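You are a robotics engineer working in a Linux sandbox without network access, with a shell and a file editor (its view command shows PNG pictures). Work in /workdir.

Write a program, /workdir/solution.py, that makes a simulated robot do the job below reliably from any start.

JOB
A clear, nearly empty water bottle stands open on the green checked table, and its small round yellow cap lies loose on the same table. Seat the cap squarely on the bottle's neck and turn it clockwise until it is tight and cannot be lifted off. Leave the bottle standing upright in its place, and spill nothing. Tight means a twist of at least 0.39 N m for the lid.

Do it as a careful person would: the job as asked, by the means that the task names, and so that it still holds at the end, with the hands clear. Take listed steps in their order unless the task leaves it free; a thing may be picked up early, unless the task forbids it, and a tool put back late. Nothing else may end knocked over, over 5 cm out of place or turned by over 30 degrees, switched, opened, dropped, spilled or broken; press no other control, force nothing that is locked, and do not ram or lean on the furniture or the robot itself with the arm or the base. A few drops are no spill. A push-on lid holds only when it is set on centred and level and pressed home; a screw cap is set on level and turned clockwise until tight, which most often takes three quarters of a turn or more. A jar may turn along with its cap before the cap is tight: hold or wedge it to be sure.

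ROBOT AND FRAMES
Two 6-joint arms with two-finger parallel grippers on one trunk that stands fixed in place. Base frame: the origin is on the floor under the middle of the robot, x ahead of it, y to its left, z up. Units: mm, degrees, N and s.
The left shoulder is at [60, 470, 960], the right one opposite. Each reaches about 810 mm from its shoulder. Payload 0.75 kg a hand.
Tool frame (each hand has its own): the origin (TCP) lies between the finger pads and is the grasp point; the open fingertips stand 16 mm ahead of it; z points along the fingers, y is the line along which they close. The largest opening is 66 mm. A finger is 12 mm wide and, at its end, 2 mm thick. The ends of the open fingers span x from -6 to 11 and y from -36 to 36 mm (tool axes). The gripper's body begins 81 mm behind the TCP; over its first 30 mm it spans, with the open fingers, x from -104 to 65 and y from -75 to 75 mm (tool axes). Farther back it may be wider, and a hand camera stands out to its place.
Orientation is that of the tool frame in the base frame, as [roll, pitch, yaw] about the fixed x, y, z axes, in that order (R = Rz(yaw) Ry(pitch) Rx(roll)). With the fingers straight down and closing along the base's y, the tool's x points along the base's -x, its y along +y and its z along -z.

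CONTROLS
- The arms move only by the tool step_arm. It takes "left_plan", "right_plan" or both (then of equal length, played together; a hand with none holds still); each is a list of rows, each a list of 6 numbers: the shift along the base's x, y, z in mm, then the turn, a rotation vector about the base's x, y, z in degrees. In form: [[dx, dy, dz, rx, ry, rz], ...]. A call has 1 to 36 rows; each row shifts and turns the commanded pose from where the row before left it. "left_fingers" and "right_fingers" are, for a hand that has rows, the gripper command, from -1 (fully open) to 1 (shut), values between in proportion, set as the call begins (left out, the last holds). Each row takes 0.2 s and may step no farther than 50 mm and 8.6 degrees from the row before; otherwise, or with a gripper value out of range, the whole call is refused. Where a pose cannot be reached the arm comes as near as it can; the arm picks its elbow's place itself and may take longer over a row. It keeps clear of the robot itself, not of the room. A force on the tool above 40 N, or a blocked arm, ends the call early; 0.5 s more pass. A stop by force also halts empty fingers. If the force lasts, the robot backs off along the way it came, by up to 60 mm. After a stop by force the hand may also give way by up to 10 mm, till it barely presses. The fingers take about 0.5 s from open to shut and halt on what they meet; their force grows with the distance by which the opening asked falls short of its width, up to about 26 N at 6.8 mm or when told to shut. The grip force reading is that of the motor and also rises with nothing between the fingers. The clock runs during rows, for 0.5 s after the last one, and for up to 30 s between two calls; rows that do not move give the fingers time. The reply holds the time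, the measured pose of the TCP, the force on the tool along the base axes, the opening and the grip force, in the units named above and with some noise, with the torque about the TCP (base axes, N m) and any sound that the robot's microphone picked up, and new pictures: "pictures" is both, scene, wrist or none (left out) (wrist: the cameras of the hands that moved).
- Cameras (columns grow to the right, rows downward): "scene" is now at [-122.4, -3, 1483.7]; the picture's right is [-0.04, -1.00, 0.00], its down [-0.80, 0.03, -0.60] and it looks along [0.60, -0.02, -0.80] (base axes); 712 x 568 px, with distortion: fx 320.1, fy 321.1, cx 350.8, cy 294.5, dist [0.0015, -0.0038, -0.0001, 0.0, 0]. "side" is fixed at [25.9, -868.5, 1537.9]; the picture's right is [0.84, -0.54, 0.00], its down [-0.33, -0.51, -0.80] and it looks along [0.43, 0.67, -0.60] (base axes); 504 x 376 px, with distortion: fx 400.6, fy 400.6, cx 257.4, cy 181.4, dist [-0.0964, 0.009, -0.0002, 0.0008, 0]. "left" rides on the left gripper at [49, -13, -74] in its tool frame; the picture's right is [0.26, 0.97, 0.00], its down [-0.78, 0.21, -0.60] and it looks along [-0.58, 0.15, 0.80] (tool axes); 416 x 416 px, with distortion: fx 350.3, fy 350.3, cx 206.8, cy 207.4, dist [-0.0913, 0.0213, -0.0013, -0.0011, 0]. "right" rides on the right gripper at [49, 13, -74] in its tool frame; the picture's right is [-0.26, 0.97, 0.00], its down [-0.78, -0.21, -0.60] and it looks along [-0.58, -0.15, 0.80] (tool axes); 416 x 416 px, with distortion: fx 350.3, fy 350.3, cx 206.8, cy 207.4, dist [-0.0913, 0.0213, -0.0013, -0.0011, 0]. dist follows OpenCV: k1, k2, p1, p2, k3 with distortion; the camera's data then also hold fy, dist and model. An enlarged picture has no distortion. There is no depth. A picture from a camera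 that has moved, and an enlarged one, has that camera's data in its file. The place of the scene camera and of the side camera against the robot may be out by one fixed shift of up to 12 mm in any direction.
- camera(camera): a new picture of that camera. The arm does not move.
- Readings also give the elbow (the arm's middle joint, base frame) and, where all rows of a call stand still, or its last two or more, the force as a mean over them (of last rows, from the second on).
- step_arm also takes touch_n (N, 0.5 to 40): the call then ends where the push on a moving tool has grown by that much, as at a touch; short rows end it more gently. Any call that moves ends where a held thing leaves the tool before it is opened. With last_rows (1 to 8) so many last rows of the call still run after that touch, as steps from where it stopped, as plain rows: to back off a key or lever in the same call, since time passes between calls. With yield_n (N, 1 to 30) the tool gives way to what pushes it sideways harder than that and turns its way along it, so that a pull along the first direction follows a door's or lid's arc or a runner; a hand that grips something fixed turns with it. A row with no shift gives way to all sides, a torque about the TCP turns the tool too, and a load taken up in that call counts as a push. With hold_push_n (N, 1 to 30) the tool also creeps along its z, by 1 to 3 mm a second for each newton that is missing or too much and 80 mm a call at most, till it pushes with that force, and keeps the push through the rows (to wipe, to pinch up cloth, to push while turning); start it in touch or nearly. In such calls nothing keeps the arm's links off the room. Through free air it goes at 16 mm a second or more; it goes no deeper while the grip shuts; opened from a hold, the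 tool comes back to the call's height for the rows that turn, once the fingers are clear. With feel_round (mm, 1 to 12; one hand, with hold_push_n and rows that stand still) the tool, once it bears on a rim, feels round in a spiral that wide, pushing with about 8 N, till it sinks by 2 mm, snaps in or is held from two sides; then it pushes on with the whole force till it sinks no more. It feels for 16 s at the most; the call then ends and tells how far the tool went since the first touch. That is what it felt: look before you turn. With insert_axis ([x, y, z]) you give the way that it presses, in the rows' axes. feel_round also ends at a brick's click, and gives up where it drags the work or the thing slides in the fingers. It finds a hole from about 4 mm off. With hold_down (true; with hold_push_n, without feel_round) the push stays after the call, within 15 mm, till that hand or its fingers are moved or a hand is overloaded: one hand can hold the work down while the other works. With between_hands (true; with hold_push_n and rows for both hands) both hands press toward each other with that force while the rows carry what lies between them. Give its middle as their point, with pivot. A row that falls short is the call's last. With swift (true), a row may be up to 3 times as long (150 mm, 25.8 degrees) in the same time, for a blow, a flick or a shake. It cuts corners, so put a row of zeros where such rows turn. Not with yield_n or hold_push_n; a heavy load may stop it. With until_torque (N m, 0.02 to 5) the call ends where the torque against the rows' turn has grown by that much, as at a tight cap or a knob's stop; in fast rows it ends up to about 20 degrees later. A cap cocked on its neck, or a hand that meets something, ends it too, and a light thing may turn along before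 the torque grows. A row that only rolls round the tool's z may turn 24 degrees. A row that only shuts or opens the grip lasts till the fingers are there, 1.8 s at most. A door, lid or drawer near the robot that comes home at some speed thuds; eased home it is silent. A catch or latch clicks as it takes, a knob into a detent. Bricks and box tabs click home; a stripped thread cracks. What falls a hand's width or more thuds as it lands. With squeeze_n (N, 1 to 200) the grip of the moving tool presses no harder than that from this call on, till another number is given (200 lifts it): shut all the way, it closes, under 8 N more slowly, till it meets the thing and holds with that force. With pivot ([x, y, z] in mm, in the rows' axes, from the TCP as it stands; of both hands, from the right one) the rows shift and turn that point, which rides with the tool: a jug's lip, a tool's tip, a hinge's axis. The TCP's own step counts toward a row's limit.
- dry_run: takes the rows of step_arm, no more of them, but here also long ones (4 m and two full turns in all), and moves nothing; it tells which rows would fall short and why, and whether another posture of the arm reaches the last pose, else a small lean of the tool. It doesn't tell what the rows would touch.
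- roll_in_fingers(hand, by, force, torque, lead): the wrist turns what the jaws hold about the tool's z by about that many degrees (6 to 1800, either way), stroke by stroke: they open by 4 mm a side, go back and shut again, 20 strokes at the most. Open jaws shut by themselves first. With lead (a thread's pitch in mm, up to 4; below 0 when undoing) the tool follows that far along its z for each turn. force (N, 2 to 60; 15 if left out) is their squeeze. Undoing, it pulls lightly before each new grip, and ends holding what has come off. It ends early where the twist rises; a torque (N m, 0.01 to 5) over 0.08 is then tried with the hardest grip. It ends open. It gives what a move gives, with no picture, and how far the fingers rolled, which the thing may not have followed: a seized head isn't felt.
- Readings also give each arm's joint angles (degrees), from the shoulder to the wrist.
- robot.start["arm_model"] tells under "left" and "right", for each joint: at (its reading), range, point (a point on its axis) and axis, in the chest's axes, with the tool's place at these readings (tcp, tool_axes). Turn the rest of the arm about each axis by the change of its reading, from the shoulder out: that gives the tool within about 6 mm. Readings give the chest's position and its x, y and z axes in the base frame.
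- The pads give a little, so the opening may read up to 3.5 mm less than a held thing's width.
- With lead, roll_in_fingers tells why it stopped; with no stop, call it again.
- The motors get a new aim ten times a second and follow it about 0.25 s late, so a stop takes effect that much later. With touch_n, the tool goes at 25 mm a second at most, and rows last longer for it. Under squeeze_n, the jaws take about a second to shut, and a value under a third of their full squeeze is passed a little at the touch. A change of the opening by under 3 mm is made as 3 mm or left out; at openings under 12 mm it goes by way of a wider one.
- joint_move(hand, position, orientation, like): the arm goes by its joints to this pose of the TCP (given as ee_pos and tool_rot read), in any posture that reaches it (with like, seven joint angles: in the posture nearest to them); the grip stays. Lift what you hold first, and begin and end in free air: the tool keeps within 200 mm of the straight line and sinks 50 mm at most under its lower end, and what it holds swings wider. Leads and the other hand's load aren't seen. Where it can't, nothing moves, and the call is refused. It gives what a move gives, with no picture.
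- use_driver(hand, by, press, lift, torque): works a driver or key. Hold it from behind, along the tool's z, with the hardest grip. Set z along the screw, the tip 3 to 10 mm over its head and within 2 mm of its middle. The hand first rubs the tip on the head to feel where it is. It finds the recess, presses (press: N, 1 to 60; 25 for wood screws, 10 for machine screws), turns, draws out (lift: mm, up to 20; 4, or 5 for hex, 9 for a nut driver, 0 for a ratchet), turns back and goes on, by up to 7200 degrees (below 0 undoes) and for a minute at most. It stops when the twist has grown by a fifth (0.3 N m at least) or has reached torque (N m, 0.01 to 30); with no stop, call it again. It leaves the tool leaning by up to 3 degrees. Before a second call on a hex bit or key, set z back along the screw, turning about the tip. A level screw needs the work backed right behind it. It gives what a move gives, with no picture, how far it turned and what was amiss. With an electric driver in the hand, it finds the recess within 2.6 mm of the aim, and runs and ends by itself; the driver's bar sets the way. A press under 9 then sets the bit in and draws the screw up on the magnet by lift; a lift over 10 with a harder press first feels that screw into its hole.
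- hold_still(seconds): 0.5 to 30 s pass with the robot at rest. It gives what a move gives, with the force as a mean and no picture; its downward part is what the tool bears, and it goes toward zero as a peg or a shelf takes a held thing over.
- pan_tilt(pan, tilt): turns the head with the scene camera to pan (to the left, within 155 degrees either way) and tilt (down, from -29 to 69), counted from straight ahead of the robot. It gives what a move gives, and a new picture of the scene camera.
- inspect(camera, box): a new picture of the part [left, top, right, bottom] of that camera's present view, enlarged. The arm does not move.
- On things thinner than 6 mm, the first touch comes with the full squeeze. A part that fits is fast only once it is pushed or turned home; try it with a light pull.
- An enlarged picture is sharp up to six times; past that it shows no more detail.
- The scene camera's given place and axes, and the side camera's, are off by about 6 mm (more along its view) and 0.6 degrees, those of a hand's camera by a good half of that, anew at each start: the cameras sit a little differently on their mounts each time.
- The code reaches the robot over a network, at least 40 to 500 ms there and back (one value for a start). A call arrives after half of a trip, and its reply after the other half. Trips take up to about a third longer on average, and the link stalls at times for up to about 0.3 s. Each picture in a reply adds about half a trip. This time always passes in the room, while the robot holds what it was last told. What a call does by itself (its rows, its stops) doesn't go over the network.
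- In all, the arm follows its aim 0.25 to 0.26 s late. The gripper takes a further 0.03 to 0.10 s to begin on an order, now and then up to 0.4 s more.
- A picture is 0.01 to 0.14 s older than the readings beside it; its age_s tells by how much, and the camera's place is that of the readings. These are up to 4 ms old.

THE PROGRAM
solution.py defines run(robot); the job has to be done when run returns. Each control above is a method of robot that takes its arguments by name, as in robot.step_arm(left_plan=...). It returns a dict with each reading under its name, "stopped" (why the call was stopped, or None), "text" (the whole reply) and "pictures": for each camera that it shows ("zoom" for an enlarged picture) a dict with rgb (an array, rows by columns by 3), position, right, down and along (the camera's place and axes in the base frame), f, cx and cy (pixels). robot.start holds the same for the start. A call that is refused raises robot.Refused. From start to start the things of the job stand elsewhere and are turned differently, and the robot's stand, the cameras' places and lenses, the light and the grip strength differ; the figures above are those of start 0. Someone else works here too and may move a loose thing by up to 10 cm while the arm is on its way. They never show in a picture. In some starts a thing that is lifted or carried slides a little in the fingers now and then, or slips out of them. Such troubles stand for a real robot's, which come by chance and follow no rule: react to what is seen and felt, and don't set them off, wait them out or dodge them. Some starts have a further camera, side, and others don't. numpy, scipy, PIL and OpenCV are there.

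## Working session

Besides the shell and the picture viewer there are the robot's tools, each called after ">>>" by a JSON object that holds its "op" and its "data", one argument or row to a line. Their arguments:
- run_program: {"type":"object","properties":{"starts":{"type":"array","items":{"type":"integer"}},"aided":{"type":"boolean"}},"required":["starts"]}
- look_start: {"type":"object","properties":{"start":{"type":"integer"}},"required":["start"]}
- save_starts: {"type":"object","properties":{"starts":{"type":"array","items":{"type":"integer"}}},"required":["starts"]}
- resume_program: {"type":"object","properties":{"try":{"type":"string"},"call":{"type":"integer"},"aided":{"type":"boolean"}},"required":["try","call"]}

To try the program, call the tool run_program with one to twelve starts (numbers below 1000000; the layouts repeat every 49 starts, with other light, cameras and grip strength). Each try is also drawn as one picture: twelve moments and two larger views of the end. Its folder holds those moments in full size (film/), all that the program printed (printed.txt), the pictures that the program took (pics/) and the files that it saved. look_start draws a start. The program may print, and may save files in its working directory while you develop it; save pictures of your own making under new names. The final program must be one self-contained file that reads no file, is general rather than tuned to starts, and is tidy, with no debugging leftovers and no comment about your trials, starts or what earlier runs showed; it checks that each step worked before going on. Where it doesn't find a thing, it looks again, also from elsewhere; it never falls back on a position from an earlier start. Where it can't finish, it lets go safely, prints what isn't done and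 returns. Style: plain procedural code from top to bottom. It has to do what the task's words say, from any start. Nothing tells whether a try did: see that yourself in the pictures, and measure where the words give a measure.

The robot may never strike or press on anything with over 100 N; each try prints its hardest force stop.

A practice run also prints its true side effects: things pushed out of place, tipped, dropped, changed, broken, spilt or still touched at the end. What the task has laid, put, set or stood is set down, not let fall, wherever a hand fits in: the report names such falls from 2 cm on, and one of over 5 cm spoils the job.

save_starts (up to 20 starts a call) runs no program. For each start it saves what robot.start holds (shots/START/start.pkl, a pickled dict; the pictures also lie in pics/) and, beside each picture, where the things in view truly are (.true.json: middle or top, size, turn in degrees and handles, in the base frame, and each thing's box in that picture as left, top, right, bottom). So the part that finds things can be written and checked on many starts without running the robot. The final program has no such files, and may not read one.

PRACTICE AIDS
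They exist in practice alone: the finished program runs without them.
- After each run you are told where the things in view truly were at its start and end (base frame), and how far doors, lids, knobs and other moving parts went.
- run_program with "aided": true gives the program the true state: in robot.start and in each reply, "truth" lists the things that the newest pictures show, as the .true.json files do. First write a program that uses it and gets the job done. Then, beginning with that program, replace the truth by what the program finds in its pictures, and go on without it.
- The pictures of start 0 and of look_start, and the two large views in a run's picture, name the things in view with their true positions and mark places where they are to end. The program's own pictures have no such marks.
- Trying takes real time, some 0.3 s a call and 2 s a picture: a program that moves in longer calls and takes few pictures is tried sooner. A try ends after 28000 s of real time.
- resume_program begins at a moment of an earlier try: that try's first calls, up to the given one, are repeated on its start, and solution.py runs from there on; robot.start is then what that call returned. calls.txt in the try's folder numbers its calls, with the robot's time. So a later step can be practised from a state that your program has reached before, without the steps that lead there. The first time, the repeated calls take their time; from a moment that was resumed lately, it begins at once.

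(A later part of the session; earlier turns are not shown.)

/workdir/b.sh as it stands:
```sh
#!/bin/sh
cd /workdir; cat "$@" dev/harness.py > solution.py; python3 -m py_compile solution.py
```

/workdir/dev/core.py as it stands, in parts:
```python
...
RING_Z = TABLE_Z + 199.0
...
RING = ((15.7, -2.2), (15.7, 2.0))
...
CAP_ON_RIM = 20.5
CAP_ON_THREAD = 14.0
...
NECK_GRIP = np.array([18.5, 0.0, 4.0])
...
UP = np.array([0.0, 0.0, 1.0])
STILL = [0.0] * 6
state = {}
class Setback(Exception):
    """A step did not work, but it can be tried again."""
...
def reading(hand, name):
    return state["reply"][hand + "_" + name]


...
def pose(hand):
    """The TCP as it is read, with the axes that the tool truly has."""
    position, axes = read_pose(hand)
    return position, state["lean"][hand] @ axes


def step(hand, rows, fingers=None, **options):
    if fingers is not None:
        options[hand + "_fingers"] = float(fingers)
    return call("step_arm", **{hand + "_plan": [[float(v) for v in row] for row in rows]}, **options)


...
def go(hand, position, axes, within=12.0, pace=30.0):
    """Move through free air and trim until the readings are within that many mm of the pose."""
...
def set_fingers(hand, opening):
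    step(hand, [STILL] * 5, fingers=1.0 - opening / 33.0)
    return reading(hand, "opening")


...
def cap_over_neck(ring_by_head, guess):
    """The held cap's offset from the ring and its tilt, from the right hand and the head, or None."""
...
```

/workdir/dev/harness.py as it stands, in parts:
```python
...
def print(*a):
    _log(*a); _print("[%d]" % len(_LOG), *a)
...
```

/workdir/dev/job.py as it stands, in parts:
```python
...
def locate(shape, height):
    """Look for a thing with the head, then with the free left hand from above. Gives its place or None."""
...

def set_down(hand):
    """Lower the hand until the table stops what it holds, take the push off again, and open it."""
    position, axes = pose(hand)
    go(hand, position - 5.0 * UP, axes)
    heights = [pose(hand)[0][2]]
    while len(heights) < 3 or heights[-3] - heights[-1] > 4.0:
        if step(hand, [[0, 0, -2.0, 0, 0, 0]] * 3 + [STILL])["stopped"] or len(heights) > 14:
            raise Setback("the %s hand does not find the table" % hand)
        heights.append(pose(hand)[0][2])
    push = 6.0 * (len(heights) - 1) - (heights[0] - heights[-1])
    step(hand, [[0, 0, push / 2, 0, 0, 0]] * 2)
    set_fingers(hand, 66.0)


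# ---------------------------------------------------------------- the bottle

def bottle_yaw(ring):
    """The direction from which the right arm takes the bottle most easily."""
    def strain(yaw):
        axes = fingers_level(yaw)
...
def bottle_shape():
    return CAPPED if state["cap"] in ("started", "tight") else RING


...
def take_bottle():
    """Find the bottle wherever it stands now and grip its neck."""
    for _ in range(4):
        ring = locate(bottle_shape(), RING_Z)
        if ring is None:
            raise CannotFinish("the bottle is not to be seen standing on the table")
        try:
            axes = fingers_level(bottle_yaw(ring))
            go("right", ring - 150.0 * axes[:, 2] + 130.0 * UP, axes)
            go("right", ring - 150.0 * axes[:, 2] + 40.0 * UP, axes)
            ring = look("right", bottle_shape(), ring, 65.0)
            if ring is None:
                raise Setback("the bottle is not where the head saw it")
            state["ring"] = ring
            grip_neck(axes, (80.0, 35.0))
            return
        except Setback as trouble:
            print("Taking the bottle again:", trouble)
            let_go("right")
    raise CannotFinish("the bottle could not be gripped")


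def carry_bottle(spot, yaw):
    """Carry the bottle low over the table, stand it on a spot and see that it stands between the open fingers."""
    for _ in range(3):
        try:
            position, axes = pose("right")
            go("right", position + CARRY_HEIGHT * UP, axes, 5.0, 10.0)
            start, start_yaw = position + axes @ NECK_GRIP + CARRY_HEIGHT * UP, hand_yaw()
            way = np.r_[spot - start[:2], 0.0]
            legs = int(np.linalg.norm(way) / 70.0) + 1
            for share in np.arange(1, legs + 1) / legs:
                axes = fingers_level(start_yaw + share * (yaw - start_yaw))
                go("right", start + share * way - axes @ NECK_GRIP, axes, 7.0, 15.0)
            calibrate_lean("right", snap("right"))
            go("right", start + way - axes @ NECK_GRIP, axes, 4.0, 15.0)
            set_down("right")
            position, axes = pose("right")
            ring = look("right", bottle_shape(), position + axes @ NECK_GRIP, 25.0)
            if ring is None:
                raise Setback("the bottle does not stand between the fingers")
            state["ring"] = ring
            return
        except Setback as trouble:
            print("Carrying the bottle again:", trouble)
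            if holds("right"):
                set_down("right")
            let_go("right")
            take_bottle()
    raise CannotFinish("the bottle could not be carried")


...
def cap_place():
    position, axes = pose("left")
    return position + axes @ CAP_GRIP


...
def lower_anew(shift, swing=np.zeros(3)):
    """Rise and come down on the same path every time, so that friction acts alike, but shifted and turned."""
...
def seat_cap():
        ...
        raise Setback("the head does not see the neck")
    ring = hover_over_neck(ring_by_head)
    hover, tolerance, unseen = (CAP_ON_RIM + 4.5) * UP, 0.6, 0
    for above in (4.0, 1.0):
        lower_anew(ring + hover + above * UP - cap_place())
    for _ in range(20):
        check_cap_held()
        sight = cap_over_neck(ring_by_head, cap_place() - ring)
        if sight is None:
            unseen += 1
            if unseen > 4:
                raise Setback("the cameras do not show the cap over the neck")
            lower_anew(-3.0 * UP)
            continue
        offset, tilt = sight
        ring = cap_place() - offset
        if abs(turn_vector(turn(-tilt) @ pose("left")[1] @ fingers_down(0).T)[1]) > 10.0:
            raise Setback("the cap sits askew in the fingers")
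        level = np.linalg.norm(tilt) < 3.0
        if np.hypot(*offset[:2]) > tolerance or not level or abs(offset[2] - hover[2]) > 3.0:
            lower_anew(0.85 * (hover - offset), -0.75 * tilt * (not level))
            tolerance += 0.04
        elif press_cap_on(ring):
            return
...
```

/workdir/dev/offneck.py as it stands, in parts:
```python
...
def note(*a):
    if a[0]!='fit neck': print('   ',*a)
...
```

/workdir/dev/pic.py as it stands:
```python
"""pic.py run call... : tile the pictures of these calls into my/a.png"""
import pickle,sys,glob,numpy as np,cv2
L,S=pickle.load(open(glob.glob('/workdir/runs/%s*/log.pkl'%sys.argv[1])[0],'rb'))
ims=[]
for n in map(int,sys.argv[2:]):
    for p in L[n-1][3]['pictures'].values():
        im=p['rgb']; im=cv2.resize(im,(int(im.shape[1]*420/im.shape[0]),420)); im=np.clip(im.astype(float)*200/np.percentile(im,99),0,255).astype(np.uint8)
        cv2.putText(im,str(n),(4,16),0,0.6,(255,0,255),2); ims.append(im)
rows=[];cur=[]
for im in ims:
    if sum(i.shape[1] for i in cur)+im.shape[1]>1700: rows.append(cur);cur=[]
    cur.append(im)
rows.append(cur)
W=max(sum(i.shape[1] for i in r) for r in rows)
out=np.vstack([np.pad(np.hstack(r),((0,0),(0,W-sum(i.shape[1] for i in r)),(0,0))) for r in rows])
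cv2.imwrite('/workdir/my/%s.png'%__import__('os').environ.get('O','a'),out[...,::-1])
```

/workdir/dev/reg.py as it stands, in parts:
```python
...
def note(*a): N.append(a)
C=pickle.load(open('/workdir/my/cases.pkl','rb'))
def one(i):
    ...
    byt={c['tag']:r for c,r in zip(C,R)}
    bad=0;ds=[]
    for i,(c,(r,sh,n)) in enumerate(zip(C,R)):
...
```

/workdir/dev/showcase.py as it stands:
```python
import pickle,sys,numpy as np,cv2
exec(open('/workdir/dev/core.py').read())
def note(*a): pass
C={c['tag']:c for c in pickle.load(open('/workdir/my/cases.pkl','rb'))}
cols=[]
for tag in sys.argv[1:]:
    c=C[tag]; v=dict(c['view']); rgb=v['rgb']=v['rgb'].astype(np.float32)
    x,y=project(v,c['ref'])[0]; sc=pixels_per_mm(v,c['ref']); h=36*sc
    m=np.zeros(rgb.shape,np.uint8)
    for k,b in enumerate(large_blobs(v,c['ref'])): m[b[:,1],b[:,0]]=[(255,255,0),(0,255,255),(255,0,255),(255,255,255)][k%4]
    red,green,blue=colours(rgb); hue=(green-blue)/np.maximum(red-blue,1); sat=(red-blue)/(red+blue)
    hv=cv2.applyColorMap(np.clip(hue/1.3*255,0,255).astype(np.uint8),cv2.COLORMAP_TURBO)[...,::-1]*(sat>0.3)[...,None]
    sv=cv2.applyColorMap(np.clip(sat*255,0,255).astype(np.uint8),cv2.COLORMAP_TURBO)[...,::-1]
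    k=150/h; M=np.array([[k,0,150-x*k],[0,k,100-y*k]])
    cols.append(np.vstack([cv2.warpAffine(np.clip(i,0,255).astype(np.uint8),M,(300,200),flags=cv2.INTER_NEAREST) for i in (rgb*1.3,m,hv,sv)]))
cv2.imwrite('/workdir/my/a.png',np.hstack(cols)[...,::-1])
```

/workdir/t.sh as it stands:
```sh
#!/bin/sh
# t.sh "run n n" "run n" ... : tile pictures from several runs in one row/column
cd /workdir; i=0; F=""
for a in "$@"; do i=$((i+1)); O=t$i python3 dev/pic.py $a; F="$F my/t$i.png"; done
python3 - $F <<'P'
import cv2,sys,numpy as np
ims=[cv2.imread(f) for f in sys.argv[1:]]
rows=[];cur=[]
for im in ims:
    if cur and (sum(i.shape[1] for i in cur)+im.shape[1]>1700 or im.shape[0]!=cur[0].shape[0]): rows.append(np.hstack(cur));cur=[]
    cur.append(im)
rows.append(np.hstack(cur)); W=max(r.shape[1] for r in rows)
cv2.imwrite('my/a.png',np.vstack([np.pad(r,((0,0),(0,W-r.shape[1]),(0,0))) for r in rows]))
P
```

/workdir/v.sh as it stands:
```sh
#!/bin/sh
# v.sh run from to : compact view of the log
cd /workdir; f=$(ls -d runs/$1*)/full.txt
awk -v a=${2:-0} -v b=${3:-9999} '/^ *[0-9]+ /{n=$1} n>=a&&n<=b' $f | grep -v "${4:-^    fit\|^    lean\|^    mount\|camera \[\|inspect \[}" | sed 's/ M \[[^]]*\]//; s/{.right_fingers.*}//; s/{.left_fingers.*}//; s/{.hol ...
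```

View /workdir/my/a.png

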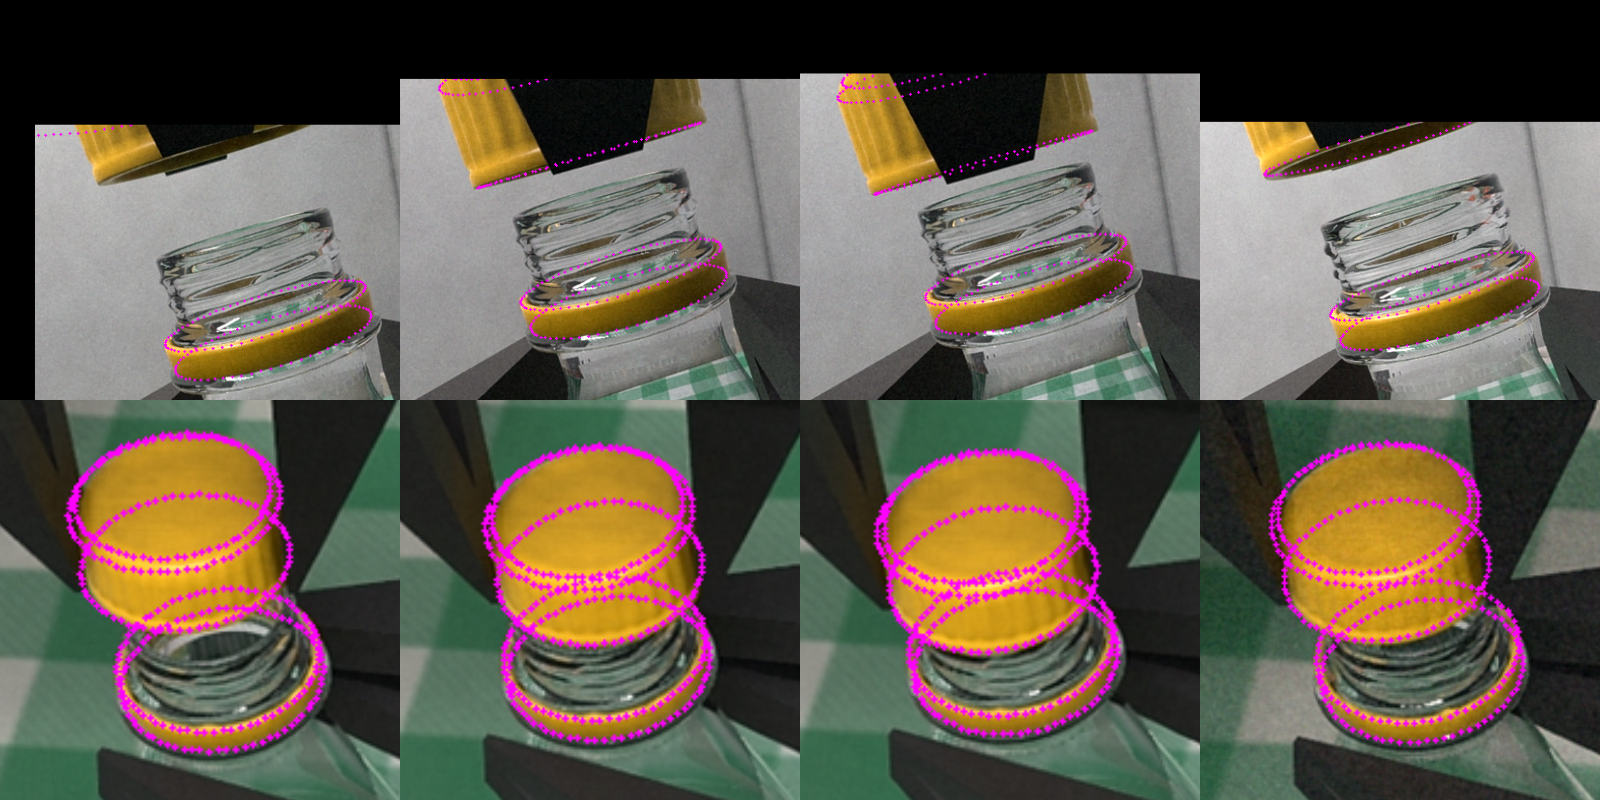

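```bash
cd /workdir && python3 - <<'E'
s=open('dev/job.py').read()
old=s[s.index('def set_down(hand):'):s.index('# ---------------------------------------------------------------- the bottle')]
new='''def set_down(hand):
    """Lower the hand until the table stops what it holds, take the push off again, and open it."""
    position, axes = pose(hand)
    go(hand, position - 5.0 * UP, axes)
    heights, forces = [pose(hand)[0][2]], []
    while len(heights) < 3 or (heights[-3] - heights[-1] > 4.0 and forces[-1] < np.median(forces[:-1]) + 14.0):
        if step(hand, [[0, 0, -2.0, 0, 0, 0]] * 3 + [STILL])["stopped"]:
            heights = heights[:1]
            break
        if len(heights) > 14:
            raise Setback("the %s hand does not find the table" % hand)
        heights.append(pose(hand)[0][2])
        forces.append(reading(hand, "force")[2])
    push = 6.0 * (len(heights) - 1) - (heights[0] - heights[-1])
    step(hand, [[0, 0, push / 2, 0, 0, 0]] * 2)
    set_fingers(hand, 66.0)


'''
s=s.replace(old,new)
s=s.replace('''    for _ in range(4):
        ring = locate(bottle_shape(), RING_Z)''','''    for height in (40.0, 110.0, 70.0, 20.0):
        ring = locate(bottle_shape(), RING_Z)''').replace('''150.0 * axes[:, 2] + 40.0 * UP, axes)''','''150.0 * axes[:, 2] + height * UP, axes)''')
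s=s.replace("position + axes @ NECK_GRIP, 25.0)","position + axes @ NECK_GRIP, 29.0)")
old=s[s.index('        if sight is None:\n            unseen += 1'):s.index('        ring = cap_place() - offset')]
new='''        if sight is None or sight[0][2] > hover[2] + 4.0:
            unseen += 1
            if unseen > 5:
                raise Setback("the cameras do not show the cap over the neck")
            lower_anew(-4.0 * UP)
            continue
        offset, tilt = sight
'''
s=s.replace(old,new)
open('dev/job.py','w').write(s)
E
cat > dev/e30.py <<'E'

_press = press_cap_on
def press_cap_on(ring):
    if state.get("mapped"):
        return _press(ring)
    state["mapped"] = True
    ring_by_head = locate(RING, RING_Z)
    hover = (CAP_ON_RIM + 4.5) * UP
    offset = cap_place() - ring
    for k in range(22):
        r, a = 2.6 * np.sqrt((k + 0.5) / 22), 2.39996 * k
        lower_anew(hover + [r * np.cos(a), r * np.sin(a), 0] - (cap_place() - ring))
        sight = cap_over_neck(ring_by_head, cap_place() - ring)
        if sight is None:
            continue
        offset, tilt = sight
        ring = cap_place() - offset
        before = cap_place()
        depth = offset[2] - CAP_ON_THREAD + 2.0
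        step("left", [[0, 0, -depth / 10, 0, 0, 0]] * 10 + [STILL] * 2)
        after = cap_place()
        note("map", np.round(offset, 2).tolist(), round(float(np.linalg.norm(tilt)), 1), np.round(after - before, 2).tolist(), round((after - ring)[2] - CAP_ON_THREAD, 1))
        step("left", [[0, 0, depth / 4, 0, 0, 0]] * 4)
        lower_anew(ring + hover - cap_place())
    return False
E
./b.sh dev/core.py dev/job.py dev/e30.py
```

```text
(no output)
```

>>> {"op": "run_program", "data": {
  "starts": [8,40,2,17,36,11],
  "aided": true
}}

```text
start 8: the program ran to its end; ended at 665 s after 436 calls; force stops 0; side effects: none; picture: runs/028_start8/film.png
truly, at the start (base frame, mm): water bottle middle [415.0, 55.0, 856.0], turned -92.0 degrees; lid middle [400.0, 150.0, 756.0], turned -90.0 degrees; pen button middle [487.0, -67.0, 755.0], slid to -0.0 (shut 0.0, open 5.0); ballpoint pen middle [554.0, -48.0, 755.0], turned -73.0 degrees
truly, at the end (base frame, mm): water bottle middle [414.0, 60.0, 856.0], turned -89.0 degrees; lid middle [414.0, 60.0, 960.0], turned 52.0 degrees; notebook leaf middle [604.0, -322.0, 750.0], its own corners [[511.0, -257.0, 750.0], [511.0, -387.0, 750.0], [696.0, -387.0, 752.0], [696.0, -257.0, 752.0]], 100% lying open; packing tape roll middle [594.0, 421.0, 776.0], turned -34.0 degrees; packing tape roll middle [577.0, 552.0, 776.0], turned -38.0 degrees; tape dispenser middle [627.0, 404.0, 783.0], turned -34.0 degrees; tape dispenser middle [609.0, 533.0, 783.0], turned -38.0 degrees
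truly, parts that move: pen button slides from 0 (shut) to 5 (open) mm: -0 at the start, -0 to -0 on the way, -0 at the end; printer power button slides from 0 (shut) to 2 (open) mm: -0 at the start, -0 to -0 on the way, -0 at the end; printer test button slides from 0 (shut) to 2 (open) mm: -0 at the start, -0 to -0 on the way, -0 at the end; printer feed button slides from 0 (shut) to 2 (open) mm: -0 at the start, -0 to -0 on the way, -0 at the end; lid release button slides from 0 (shut) to 3 (open) mm: -0 at the start, -0 to -0 on the way, -0 at the end; printer lid turns from 0 (shut) to 112 (open) degrees: 0.3 at the start, 0.3 to 0.3 on the way, 0.3 at the end; dispenser roller turns from 0 (shut) to 360 (open) degrees: 0 at the start, 0 to 0 on the way, 0 at the end; dispenser roller turns from 0 (shut) to 360 (open) degrees: 0 at the start, 0 to 0 on the way, 0 at the end
[390] The cap is tight, with 0.45 N m.
[436] The capped bottle stands in its place.

start 40: the program ran to its end; ended at 679 s after 471 calls; force stops 0; side effects: none; picture: runs/028_start40/film.png
truly, at the start (base frame, mm): water bottle middle [559.0, 98.0, 856.0], turned -135.0 degrees; lid middle [450.0, 150.0, 756.0], turned -90.0 degrees; pen button middle [537.0, -67.0, 755.0], slid to -0.0 (shut 0.0, open 5.0); ballpoint pen middle [604.0, -48.0, 755.0], turned -73.0 degrees
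truly, at the end (base frame, mm): water bottle middle [558.0, 94.0, 856.0], turned -136.0 degrees; lid middle [558.0, 94.0, 960.0], turned 31.0 degrees; notebook leaf middle [654.0, -321.0, 750.0], its own corners [[562.0, -257.0, 750.0], [562.0, -387.0, 750.0], [746.0, -386.0, 752.0], [746.0, -256.0, 752.0]], 100% lying open
truly, parts that move: pen button slides from 0 (shut) to 5 (open) mm: -0 at the start, -0 to -0 on the way, -0 at the end; printer power button slides from 0 (shut) to 2 (open) mm: -0 at the start, -0 to -0 on the way, -0 at the end; printer test button slides from 0 (shut) to 2 (open) mm: -0 at the start, -0 to -0 on the way, -0 at the end; printer feed button slides from 0 (shut) to 2 (open) mm: -0 at the start, -0 to -0 on the way, -0 at the end; lid release button slides from 0 (shut) to 3 (open) mm: -0 at the start, -0 to -0 on the way, -0 at the end; printer lid turns from 0 (shut) to 112 (open) degrees: 0.3 at the start, 0.3 to 0.3 on the way, 0.3 at the end; dispenser roller turns from 0 (shut) to 360 (open) degrees: 0 at the start, 0 to 0 on the way, 0 at the end; dispenser roller turns from 0 (shut) to 360 (open) degrees: 0 at the start, 0 to 0 on the way, 0 at the end
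[13] Taking the bottle again: the bottle is not where the head saw it
[431] The cap is tight, with 0.54 N m.
[471] The capped bottle stands in its place.

start 2: the program ran to its end; ended at 737 s after 482 calls; force stops 0; side effects: none; picture: runs/028_start2/film.png
truly, at the start (base frame, mm): water bottle middle [504.0, -99.0, 856.0], turned 92.0 degrees; lid middle [500.0, 50.0, 756.0], turned -90.0 degrees
truly, at the end (base frame, mm): water bottle middle [501.0, -98.0, 856.0], turned 92.0 degrees; lid middle [501.0, -98.0, 960.0], turned 25.0 degrees
truly, parts that move: pen button slides from 0 (shut) to 5 (open) mm: -0 at the start, -0 to -0 on the way, -0 at the end; printer power button slides from 0 (shut) to 2 (open) mm: -0 at the start, -0 to -0 on the way, -0 at the end; printer test button slides from 0 (shut) to 2 (open) mm: -0 at the start, -0 to -0 on the way, -0 at the end; printer feed button slides from 0 (shut) to 2 (open) mm: -0 at the start, -0 to -0 on the way, -0 at the end; printer lid turns from 0 (shut) to 112 (open) degrees: 0.3 at the start, 0.3 to 0.3 on the way, 0.3 at the end; lid release button slides from 0 (shut) to 3 (open) mm: -0 at the start, -0 to -0 on the way, -0 at the end; dispenser roller turns from 0 (shut) to 360 (open) degrees: 0 at the start, 0 to 0 on the way, 0 at the end; dispenser roller turns from 0 (shut) to 360 (open) degrees: 0 at the start, 0 to 0 on the way, 0 at the end
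[433] The cap is tight, with 0.57 N m.
[482] The capped bottle stands in its place.

start 17: the program ran to its end; ended at 789 s after 436 calls; force stops 0; side effects: none; picture: runs/028_start17/film.png
truly, at the start (base frame, mm): water bottle middle [492.0, -184.0, 856.0], turned -54.0 degrees; lid middle [450.0, 100.0, 756.0], turned -90.0 degrees
truly, at the end (base frame, mm): water bottle middle [494.0, -178.0, 856.0], turned -60.0 degrees; lid middle [494.0, -178.0, 960.0], turned 42.0 degrees; notebook leaf middle [654.0, -371.0, 750.0], its own corners [[562.0, -307.0, 750.0], [562.0, -437.0, 750.0], [746.0, -436.0, 752.0], [746.0, -306.0, 752.0]], 100% lying open
truly, parts that move: pen button slides from 0 (shut) to 5 (open) mm: -0 at the start, -0 to -0 on the way, -0 at the end; printer power button slides from 0 (shut) to 2 (open) mm: -0 at the start, -0 to -0 on the way, -0 at the end; printer test button slides from 0 (shut) to 2 (open) mm: -0 at the start, -0 to -0 on the way, -0 at the end; printer feed button slides from 0 (shut) to 2 (open) mm: -0 at the start, -0 to -0 on the way, -0 at the end; printer lid turns from 0 (shut) to 112 (open) degrees: 0.3 at the start, 0.3 to 0.3 on the way, 0.3 at the end; lid release button slides from 0 (shut) to 3 (open) mm: -0 at the start, -0 to -0 on the way, -0 at the end; dispenser roller turns from 0 (shut) to 360 (open) degrees: 0 at the start, 0 to 0 on the way, 0 at the end; dispenser roller turns from 0 (shut) to 360 (open) degrees: 0 at the start, 0 to 0 on the way, 0 at the end
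[77] Carrying the bottle again: the bottle does not stand between the fingers
[385] The cap is tight, with 0.59 N m.
[436] The capped bottle stands in its place.

start 36: the program ran to its end; ended at 777 s after 448 calls; force stops 0; side effects: none; picture: runs/028_start36/film.png
truly, at the start (base frame, mm): water bottle middle [359.0, -159.0, 856.0], turned -39.0 degrees; lid middle [400.0, 100.0, 756.0], turned -90.0 degrees; pen button middle [487.0, -117.0, 755.0], slid to -0.0 (shut 0.0, open 5.0); ballpoint pen middle [554.0, -98.0, 755.0], turned -73.0 degrees; full paper roll middle [618.0, 133.0, 778.0], turned 60.0 degrees
truly, at the end (base frame, mm): water bottle middle [361.0, -158.0, 856.0], turned -41.0 degrees; lid middle [361.0, -158.0, 960.0], turned 72.0 degrees; notebook leaf middle [604.0, -371.0, 750.0], its own corners [[512.0, -307.0, 750.0], [512.0, -437.0, 750.0], [696.0, -436.0, 752.0], [696.0, -306.0, 752.0]], 100% lying open; packing tape roll middle [577.0, 502.0, 776.0], turned -38.0 degrees; packing tape roll middle [594.0, 371.0, 776.0], turned -34.0 degrees; tape dispenser middle [609.0, 483.0, 783.0], turned -38.0 degrees; tape dispenser middle [627.0, 354.0, 783.0], turned -34.0 degrees; pen button middle [487.0, -117.0, 755.0], slid to -0.0 (shut 0.0, open 5.0)
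truly, parts that move: pen button slides from 0 (shut) to 5 (open) mm: -0 at the start, -0 to -0 on the way, -0 at the end; dispenser roller turns from 0 (shut) to 360 (open) degrees: 0 at the start, 0 to 0 on the way, 0 at the end; printer power button slides from 0 (shut) to 2 (open) mm: -0 at the start, -0 to -0 on the way, -0 at the end; printer test button slides from 0 (shut) to 2 (open) mm: -0 at the start, -0 to -0 on the way, -0 at the end; printer feed button slides from 0 (shut) to 2 (open) mm: -0 at the start, -0 to -0 on the way, -0 at the end; printer lid turns from 0 (shut) to 112 (open) degrees: 0.3 at the start, 0.3 to 0.3 on the way, 0.3 at the end; lid release button slides from 0 (shut) to 3 (open) mm: -0 at the start, -0 to -0 on the way, -0 at the end; dispenser roller turns from 0 (shut) to 360 (open) degrees: 0 at the start, 0 to 0 on the way, 0 at the end
[390] The cap is tight, with 0.54 N m.
[448] The capped bottle stands in its place.

start 11: the program ran to its end; ended at 716 s after 488 calls; force stops 0; side effects: none; picture: runs/028_start11/film.png
truly, at the start (base frame, mm): water bottle middle [604.0, 32.0, 856.0], turned -126.0 degrees; lid middle [500.0, 100.0, 756.0], turned -90.0 degrees
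truly, at the end (base frame, mm): water bottle middle [603.0, 28.0, 856.0], turned -137.0 degrees
truly, parts that move: printer power button slides from 0 (shut) to 2 (open) mm: -0 at the start, -0 to -0 on the way, -0 at the end; printer test button slides from 0 (shut) to 2 (open) mm: -0 at the start, -0 to -0 on the way, -0 at the end; printer feed button slides from 0 (shut) to 2 (open) mm: -0 at the start, -0 to -0 on the way, -0 at the end; printer lid turns from 0 (shut) to 112 (open) degrees: 0.3 at the start, 0.3 to 0.3 on the way, 0.3 at the end; lid release button slides from 0 (shut) to 3 (open) mm: -0 at the start, -0 to -0 on the way, -0 at the end; dispenser roller turns from 0 (shut) to 360 (open) degrees: 0 at the start, 0 to 0 on the way, 0 at the end; pen button slides from 0 (shut) to 5 (open) mm: -0 at the start, -0 to -0 on the way, -0 at the end; dispenser roller turns from 0 (shut) to 360 (open) degrees: 0 at the start, 0 to 0 on the way, 0 at the end
[14] Taking the bottle again: the bottle is not where the head saw it
[435] The cap is tight, with 0.52 N m.
[488] The capped bottle stands in its place.
```

```bash
cd /workdir && cat > dev/hitmap.py <<'E'
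import sys,glob,re,numpy as np,cv2
ds=sorted(sum([glob.glob('/workdir/runs/%s*'%a) for a in sys.argv[1:]],[]))
ims=[]
for d in ds:
    im=np.full((330,330,3),255,np.uint8); cv2.line(im,(165,0),(165,330),(200,200,200)); cv2.line(im,(0,165),(330,165),(200,200,200))
    for r in (1,2,3): cv2.circle(im,(165,165),r*40,(220,220,220))
    dr=[];tl=[]
    for l in open(d+'/full.txt'):
        if l.strip().startswith('map'):
            v=[float(x) for x in re.findall(r'-?\d+\.?\d*',l)]
            hit=v[7]<2; p=(int(165+40*v[0]),int(165-40*v[1])); tl.append(v[3])
            cv2.circle(im,p,5,(0,160,0) if hit else (0,0,255) if v[7]>5 else (255,0,0),-1); cv2.line(im,p,(int(p[0]+40*v[4]),int(p[1]-40*v[5])),(120,120,120))
            if not hit: dr.append(v[4:6])
    cv2.putText(im,d[-7:],(5,20),0,0.6,(0,0,0)); ims.append(im); print(d[-11:],'miss drift',np.round(np.mean(dr,0),2),np.round(np.std(dr,0),2),'tilt',np.round(np.percentile(tl,[50,100]),1))
while len(ims)%3: ims.append(ims[0]*0)
cv2.imwrite('/workdir/my/a.png',np.vstack([np.hstack(ims[i:i+3]) for i in range(0,len(ims),3)]))
E
python3 dev/hitmap.py 028; python3 dev/sum.py 028 | sed 's/ (.*t-\?[0-9]*,s0..)//'
```

```text
028_start11 miss drift [ 0.98 -0.12] [0.42 0.53] tilt [0.3 1. ]
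028_start17 miss drift [ 0.96 -0.22] [0.4  0.38] tilt [0.7 1.3]
/028_start2 miss drift [ 1.26 -0.72] [0.51 0.46] tilt [0.5 1.4]
028_start36 miss drift [ 1.06 -0.37] [0.48 0.33] tilt [0.9 1.5]
028_start40 miss drift [ 0.9  -0.61] [0.33 0.29] tilt [0.8 1.4]
/028_start8 miss drift [ 1.15 -0.65] [0.51 0.41] tilt [0.2 0.6]
028_start11 grip [34.2, 33.7] skew [-36.  14.] tilt 3 lift 40.0  
    S1.6 T56 T112 T166 T222 T258 -.02 .39 .4 .46 .43 .59 P-0.4
028_start17 grip [32.0, 31.7] skew [ 2. -1.] tilt 19 lift 30.0  
    S-0.4 T56 T110 T165 T220 T256 -.1 .4 .46 .52 .56 .62 P-0.1
028_start2 grip [27.9, 28.0] skew [-7. 12.] tilt 2 lift 33.0  
    S0.1 T55 T110 T164 T219 T254 .07 .35 .45 .54 .6 P-0.2
028_start36 grip [33.6, 33.8] skew [ 1. -4.] tilt 2 lift 37.0  
    S0.1 T56 T110 T165 T220 T255 .14 .44 .51 .57 P0.5
028_start40 grip [33.8, 33.8] skew [ 7. 12.] tilt 2 lift 37.0  
    S1.2 T56 T111 T165 T221 T259 .13 .49 .59 P-0.1
028_start8 grip [33.9, 33.9] skew [ 8. -7.] tilt 3 lift 29.0  
    S-0.1 T54 T110 T164 T219 T254 .11 .46 .41 .34 .44 .45 P0.0
```

View /workdir/my/a.png

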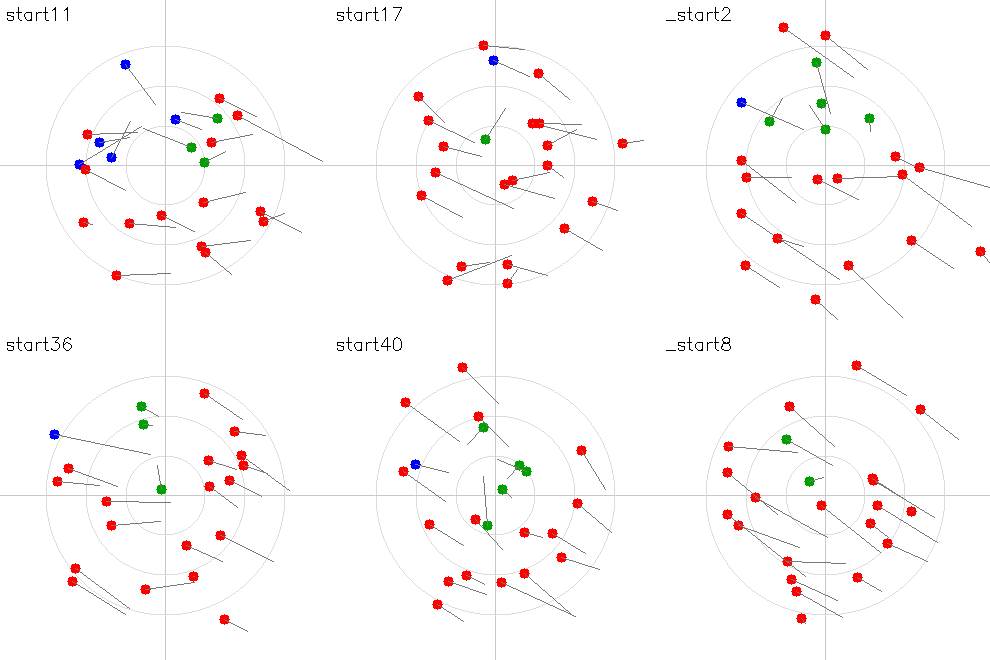

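```bash
cd /workdir && ./v.sh 028_start17 24 48 | cut -c1-150; ./v.sh 028_start17 60 84 "^    lean\|^    mount" | cut -c1-150
```

```text
 24 34.9 R [495.7,-191.5,932.2] q7 30.5 F [9.2,3.3,-5.9] op 66.0/0.0 | bottle [492,-184,856] y-54 t0 | lid [450,100,756] y-90 t0
 25 36.5 R [495.7,-191.5,932.5] q7 30.5 F [2.2,0.9,-5.9] op 66.0/0.1 | bottle [492,-184,856] y-54 t0 | lid [450,100,756] y-90 t0
 26 37.9 R [496.1,-190.0,934.1] q7 29.9 F [-1.4,-1.3,-5.9] op 66.0/0.1 | bottle [492,-184,856] y-54 t0 | lid [450,100,756] y-90 t0
 in hand [18.4 -0.1 3.8]
 29 41.3 R [496.1,-189.7,935.2] q7 29.9 F [-0.7,-0.5,-1.6] op 66.0/0.1 | bottle [492,-184,856] y-54 t0 | lid [450,100,756] y-90 t0
 30 43.4 R [497.0,-189.9,935.4] q7 29.7 F [6.9,1.1,-3.7] op 40.0/0.0 | bottle [492,-184,856] y-54 t0 | lid [450,100,756] y-90 t0
 31 45.5 R [497.0,-189.9,935.5] q7 29.6 F [1.7,1.1,-0.3] op 30.2/31.4 | bottle [493,-184,857] y-54 t0 | lid [450,100,756] y-90 t0
 32 47.5 R [496.8,-190.1,935.5] q7 29.6 F [2.9,2.2,2.0] op 30.2/31.2 | bottle [493,-184,857] y-54 t0 | lid [450,100,756] y-90 t0
 33 pan_tilt [0,48]
 38 pan_tilt [0,48]
 42 58.8 L [444.1,103.6,870.2] q7 -0.2 F [-17.9,18.0,-1.4] op 66.0/0.1 | bottle [492,-185,857] y-54 t0 | lid [450,100,756] y-90 t0
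 46 62.9 L [455.0,100.5,822.5] q7 1.1 F [-15.7,14.4,0.3] op 66.0/0.1 | bottle [492,-185,857] y-54 t0 | lid [450,100,756] y-90 t0
 in hand [ 4.9 0.6 68.8]
 60 84.8 L [387.3,293.8,1077.3] q7 29.7 F [12.3,-8.2,4.1] op 30.0/31.0 | bottle [492,-185,857] y-55 t0 | lid [384,290,1068] y-51 t2
 61 86.2 L [378.0,301.9,1061.8] q7 28.9 F [15.6,-9.6,7.3] op 30.0/30.6 | bottle [492,-185,857] y-55 t0 | lid [375,298,1053] y-51 t1
 62 88.1 R [493.5,-190.6,945.2] q7 33.1 F [11.3,2.3,-11.9] op 29.9/31.4 | bottle [488,-186,866] y-55 t1 | lid [375,298,1053] y-51 t0
 63 89.8 R [496.5,-190.6,955.4] q7 32.5 F [1.7,0.6,-10.2] op 29.9/31.0 | bottle [494,-185,876] y-55 t1 | lid [374,298,1053] y-51 t0
 64 92.1 R [481.9,-126.0,961.2] q7 30.3 F [-9.1,-5.6,3.2] op 22.4/30.9 | bottle [481,-129,858] y-51 t4 | lid [374,298,1053] y-51 t0
 65 94.4 R [470.6,-61.7,961.4] q7 28.0 F [-9.4,-8.2,7.1] op 22.4/31.0 | bottle [469,-64,858] y-51 t4 | lid [374,298,1053] y-51 t0
 66 96.6 R [455.4,4.6,961.4] q7 27.1 F [-8.5,-10.6,6.5] op 22.4/30.3 | bottle [453,0,858] y-51 t4 | lid [374,298,1053] y-51 t0
 67 98.9 R [441.9,70.5,961.2] q7 26.0 F [-7.7,-12.7,8.6] op 22.4/30.7 | bottle [438,62,858] y-50 t6 | lid [374,299,1053] y-51 t0
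 68 101.1 R [429.7,134.5,957.6] q7 26.7 F [-7.8,-15.2,7.3] op 22.4/31.6 | bottle [421,106,858] y-48 t17 | lid [374,299,1053] y-51 t0
 69 camera ['right']
 70 103.3 R [426.0,136.6,956.8] q7 28.2 F [5.4,4.2,-1.0] op 22.4/31.4 | bottle [417,107,858] y-48 t18 | lid [374,299,1053] y-51 t0
 71 104.9 R [424.8,137.1,956.9] q7 28.1 F [-3.0,-7.5,10.4] op 22.4/31.3 | bottle [416,107,858] y-47 t18 | lid [374,299,1054] y-51 t1
 72 106.5 R [426.3,136.6,956.9] q7 27.7 F [-0.3,-2.4,13.6] op 22.4/31.3 | bottle [416,107,858] y-48 t18 | lid [374,299,1054] y-51 t1
 73 108.2 R [426.0,137.4,956.4] q7 27.3 F [-1.5,-4.1,14.7] op 22.4/30.4 | bottle [416,107,858] y-48 t18 | lid [374,299,1054] y-51 t1
 74 109.4 R [424.5,138.3,956.4] q7 27.5 F [3.2,4.9,6.7] op 22.4/31.5 | bottle [415,107,858] y-47 t19 | lid [374,299,1054] y-51 t1
 75 111.1 R [424.6,138.3,956.5] q7 27.6 F [-0.7,-2.0,1.4] op 65.9/0.0 | bottle [415,78,857] y-48 t3 | lid [374,299,1054] y-51 t1
 76 camera ['right']
 77 inspect ['right',[37,0,374,336]]
Carrying the bottle again: the bottle does not stand between the fingers
 78 114.1 R [424.6,138.3,956.5] q7 27.6 F [-0.9,-1.8,0.7] op 65.9/0.0 | bottle [415,78,857] y-48 t3 | lid [374,299,1054] y-51 t1
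 79 116.6 R [397.0,51.1,930.7] q7 18.3 F [9.6,12.4,-9.9] op 65.9/0.1 | bottle [413,72,856] y-52 t0 | lid [373,299,1054] y-51 t1
 80 118.3 R [401.3,50.5,955.2] q7 21.3 F [0.3,-0.2,-10.8] op 65.9/0.0 | bottle [413,72,856] y-52 t0 | lid [373,299,1055] y-51 t1
 81 120.6 R [406.7,56.1,1079.5] q7 38.2 F [-0.3,0.8,-8.4] op 65.9/0.1 | bottle [413,72,856] y-52 t0 | lid [373,299,1055] y-51 t1
 82 125.1 R [418.2,-406.2,1123.0] q7 60.2 F [-10.6,6.1,-1.0] op 65.9/0.1 | bottle [413,72,856] y-52 t0 | lid [373,299,1055] y-51 t1
 83 126.5 R [421.3,-400.6,1103.7] q7 56.9 F [-1.2,-1.1,6.0] op 65.9/0.1 | bottle [413,72,856] y-52 t0 | lid [373,299,1055] y-51 t1
 84 pan_tilt [0,48]
```

```bash
cd /workdir && ./v.sh 028_start40 11 13 "^    mount" | cut -c1-150;  ./v.sh 028_start11 12 14 "^    mount" | cut -c1-150; ./v.sh 027_start17 60 200 | grep " R " | awk '{print $1,$4,$10,$13,$15}' | tr '\n' ';' | cut -c1-1800; echo; ./v.sh 028_start8 374 390 | cut -c1-160;  ./t.sh "028_start40 12 13" "028_start11 13 14"
```

```text
 11 18.8 R [494.8,-22.0,986.6] q7 21.2 F [2.6,3.2,6.5] op 65.9/0.1 | bottle [559,98,856] y-135 t0 | lid [450,150,756] y-90 t0
 12 camera ['right']
 lean right [0.7 0.8 0.8 0.8 0.8] [-2.2 -1.1 -1.9] [ 1.3 4.5 -1.2] 3024
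 13 inspect ['right',[110,21,312,223]]
 fit ring 1859 0.44 [544.2 68.3 972.9] 0.54
 fit ring 273 0.74 [662.2 571.6 786.6] 0.93
Taking the bottle again: the bottle is not where the head saw it
 12 18.7 R [561.9,-102.4,986.2] q7 33.9 F [3.8,1.9,5.8] op 65.9/0.2 | bottle [604,32,856] y-126 t0 | lid [500,100,756] y-90 t0
 13 camera ['right']
 lean right [0.8 0.8 0.8 0.8 0.8] [-0.7 1.3 -2.7] [ 24.3 -20.7 9.5] 2966
 14 inspect ['right',[115,13,317,215]]
 fit ring 320 0.51 [888.6 489.4 740.3] 0.49
 fit ring 1787 0.5 [584.1 -15.9 977.5] 0.73
Taking the bottle again: the bottle is not where the head saw it
60 [468.0,-61.9,955.5] 31.9/31.0 [467,-54,879] t2;61 [453.7,3.2,953.2] 31.9/31.1 [453,11,877] t2;62 [440.9,69.9,952.8] 31.9/30.9 [438,77,876] t1;63 [427.3,135.4,950.2] 31.9/30.6 [425,142,874] t2;65 [427.0,133.8,948.4] 31.9/31.2 [425,141,872] t1;66 [426.4,134.7,949.6] 31.9/30.4 [424,142,873] t1;67 [426.6,134.7,950.9] 31.9/30.2 [425,142,874] t2;68 [427.0,134.3,946.6] 31.9/31.3 [425,142,870] t2;69 [426.6,134.2,939.9] 31.9/31.0 [425,142,863] t2;70 [426.2,134.0,933.8] 31.9/30.7 [424,141,857] t2;71 [426.2,133.9,933.8] 31.9/31.9 [424,142,857] t2;72 [426.6,134.2,933.7] 31.9/31.1 [424,142,857] t2;73 [426.9,134.9,933.6] 31.9/30.4 [424,142,857] t1;74 [425.3,135.2,931.9] 65.8/0.0 [427,143,856] t0;77 [433.7,138.9,934.8] 65.8/0.1 [427,143,856] t0;78 [432.9,138.7,934.9] 65.8/0.1 [427,143,856] t0;81 [432.9,138.9,935.1] 65.8/0.1 [427,143,856] t0;82 [432.8,139.0,935.0] 39.8/0.1 [427,143,856] t0;83 [432.8,139.0,935.1] 30.6/31.1 [427,143,857] t0;84 [433.0,138.4,935.1] 30.6/30.9 [427,142,857] t0;116 [432.1,138.5,934.5] 66.0/0.1 [427,142,857] t0;117 [431.7,137.8,900.6] 66.0/0.2 [427,142,857] t0;118 [433.2,137.6,900.7] 54.0/31.1 [428,142,857] t0;119 [432.9,137.1,900.8] 54.0/31.2 [427,142,857] t0;150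 [432.6,135.7,901.6] 53.6/29.7 [427,141,857] t1;151 [432.8,137.2,901.4] 53.6/29.7 [427,142,857] t1;152 [432.8,138.1,901.3] 53.4/30.1 [427,143,857] t0;153 [432.7,138.4,901.2] 53.4/29.5 [427,143,857] t0;154 [432.7,138.4,901.2] 66.0/0.1 [427,143,856] t0;155 [431.7,133.3,915.2] 66.0/0.0 [427,143,856] t0;156 [432.1,135.5,930.2] 66.0/0.1 [427,143,856] t0;157 [431.8,136.9,938.8] 66.0/0.0 [427,143,856] t0;158 [430.2,135.6,933.8] 66.0/0.0 [427,143,856] t0;159 [431.2,135.1,933.9] 66.0/0.0 [427,143,856] t0;162 [431.1,139.2,940.4] 66.0/0.0 [427,143,856] t0;163 [434.0,138.7,941.8] 66.0/0.1 [427,143,856] t0;164 

374 575.1 L [418.2,142.5,970.3] q7 45.3 F [-8.0,5.2,-1.0] op 65.9/0.0 | bottle [414,140,857] y-90 t0 | lid [414,140,961] y143 t0
 in hand [ 2.4 -0.2 12.1]
377 577.6 L [418.5,142.9,970.1] q7 45.3 F [-2.7,-0.2,-2.8] op 65.9/0.0 | bottle [414,140,856] y-90 t0 | lid [414,139,961] y144 t0
378 579.5 L [418.7,143.1,970.0] q7 45.2 F [10.6,-9.3,4.5] op 39.8/0.1 | bottle [414,140,856] y-90 t0 | lid [414,139,961] y144 t0
379 581.3 L [417.9,141.9,969.9] q7 45.2 F [8.0,-8.2,2.0] op 30.4/33.5 | bottle [413,140,856] y-89 t0 | lid [413,140,961] y143 t0
380 584.5 L [417.2,138.7,969.2] q7 -9.7 F [9.2,-10.4,16.7] op 30.4/32.9 | bottle [413,139,856] y-90 t0 | lid [414,139,960] y89 t0
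 turned 219 twist 0.05
381 586.9 L [415.8,137.8,968.7] q7 -44.8 F [1.9,0.2,1.7] op 30.4/33.7 stopped in row 8 (left hand): the torque grew by the amount asked; the commanded pose is n
 turned 254 twist -0.36
382 588.3 L [415.7,137.8,968.8] q7 -45.2 F [3.9,-5.9,2.4] op 30.4/33.1 | bottle [414,139,857] y-90 t0 | lid [415,139,960] y54 t0
 twist 0.11
383 589.8 L [415.6,137.8,968.8] q7 -46.5 F [0.1,-3.4,0.3] op 30.4/33.4 | bottle [414,139,857] y-90 t0 | lid [415,139,960] y53 t0
 twist 0.46
384 591.2 L [415.6,137.9,968.8] q7 -49.0 F [-0.3,-1.9,0.6] op 30.2/33.5 | bottle [414,139,857] y-90 t0 | lid [415,139,960] y53 t0
 twist 0.41
385 592.6 L [415.1,138.4,968.8] q7 -51.9 F [0.9,-1.2,0.0] op 30.2/33.1 | bottle [414,139,857] y-90 t0 | lid [415,139,960] y53 t0
 twist 0.34
386 594.3 L [415.1,138.4,968.8] q7 -54.0 F [0.9,-1.2,1.2] op 30.1/32.8 | bottle [414,139,857] y-90 t0 | lid [415,139,960] y53 t0
 twist 0.44
387 595.7 L [414.7,138.9,968.9] q7 -56.6 F [-9.9,7.4,-1.6] op 30.1/33.1 | bottle [414,139,857] y-90 t0 | lid [414,139,960] y52 t1
 twist 0.45
388 597.1 L [414.8,138.9,968.9] q7 -56.3 F [-7.7,8.1,0.2] op 30.1/32.8 | bottle [414,139,857] y-90 t1 | lid [414,140,960] y52 t1
389 599.6 L [415.1,139.3,982.2] q7 -55.9 F [-18.8,17.5,-16.4] op 30.1/33.4 | bottle [413,141,870] y-89 t1 | lid [414,140,974] y52 t1
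 pull 0.0
390 602.0 L [417.0,137.9,970.4] q7 -56.3 F [11.3,-9.9,7.8] op 30.1/32.7 | bottle [415,139,858] y-90 t1 | lid [416,138,962] y52 t0
The cap is tight,with 0.45 N m.
```

View /workdir/my/a.png

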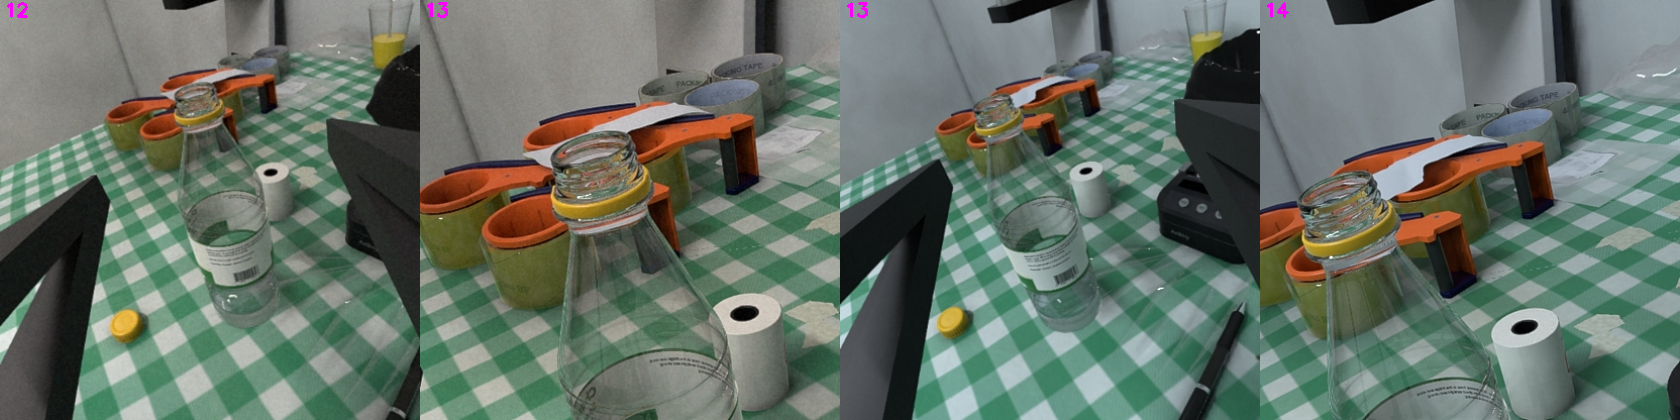

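```bash
cd /workdir && python3 dev/cases.py 026 027 028 && sed -i 's/    bad=0;ds=\[\]/    bad=0;ds=[]/' dev/reg.py && sed -i "s/^C=pickle.load(open('\/workdir\/my\/cases.pkl','rb'))/C=[c for c in pickle.load(open('\/workdir\/my\/cases.pkl','rb')) if c['zoom']]/" dev/reg.py && python3 dev/reg.py 2>&1 | grep -v Warn | cut -c1-170 | head -30; python3 dev/showcase.py "028_start40 13" "028_start11 14" "027_start2 21" "027_start17 199" "026_start0 253"
```

```text
589
026_start0 213 right Z capped [ 4.6 -0.   4.9] 0.81  
026_start0 253 right Z capped [ 3.2 -0.5  3.6] 0.76  
026_start5 97 right Z ring [ 22.4 -15.5   8.8] 0.83  
026_start5 122 left Z ring [ 1.9  3.8 -0.1] 0.8  
028_start11 14 right Z ring None 0  [(319, 0.51, array([ 302.,  449., -208.]), np.float64(0.49)), (1789, 0.5, array([ -2., -55.,  29.]), np.float64(0.78))]
028_start36 410 right Z capped [ 8.7  2.1 10.9] 0.78  
028_start40 13 right Z ring None 0  [(1859, 0.44, array([-19., -36.,  24.]), np.float64(0.54)), (276, 0.74, array([  94.,  451., -156.]), np.float64(0.9))]
028_start40 172 left Z ring None 0  [(123, 0.51, array([  84., -110., -261.]), np.float64(0.61))]
028_start40 183 left Z ring None 0  [(9365, 0.19, array([-5., -2., -4.]), np.float64(0.2)), (2054, 0.37, array([ 37., -33., -61.]), np.float64(0.46))]
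028_start8 14 right Z ring [14.5 -2.5 10. ] 0.73  
Traceback (most recent call last):
  File "/workdir/dev/reg.py", line 22, in <module>
    print(bad,'of',len(C),'mean share',np.mean([r[1] for r in R]),'raw-zoom',np.percentile(ds,[50,90,99]))
                                                                             ~~~~~~~~~~~~~^^^^^^^^^^^^^^^
```

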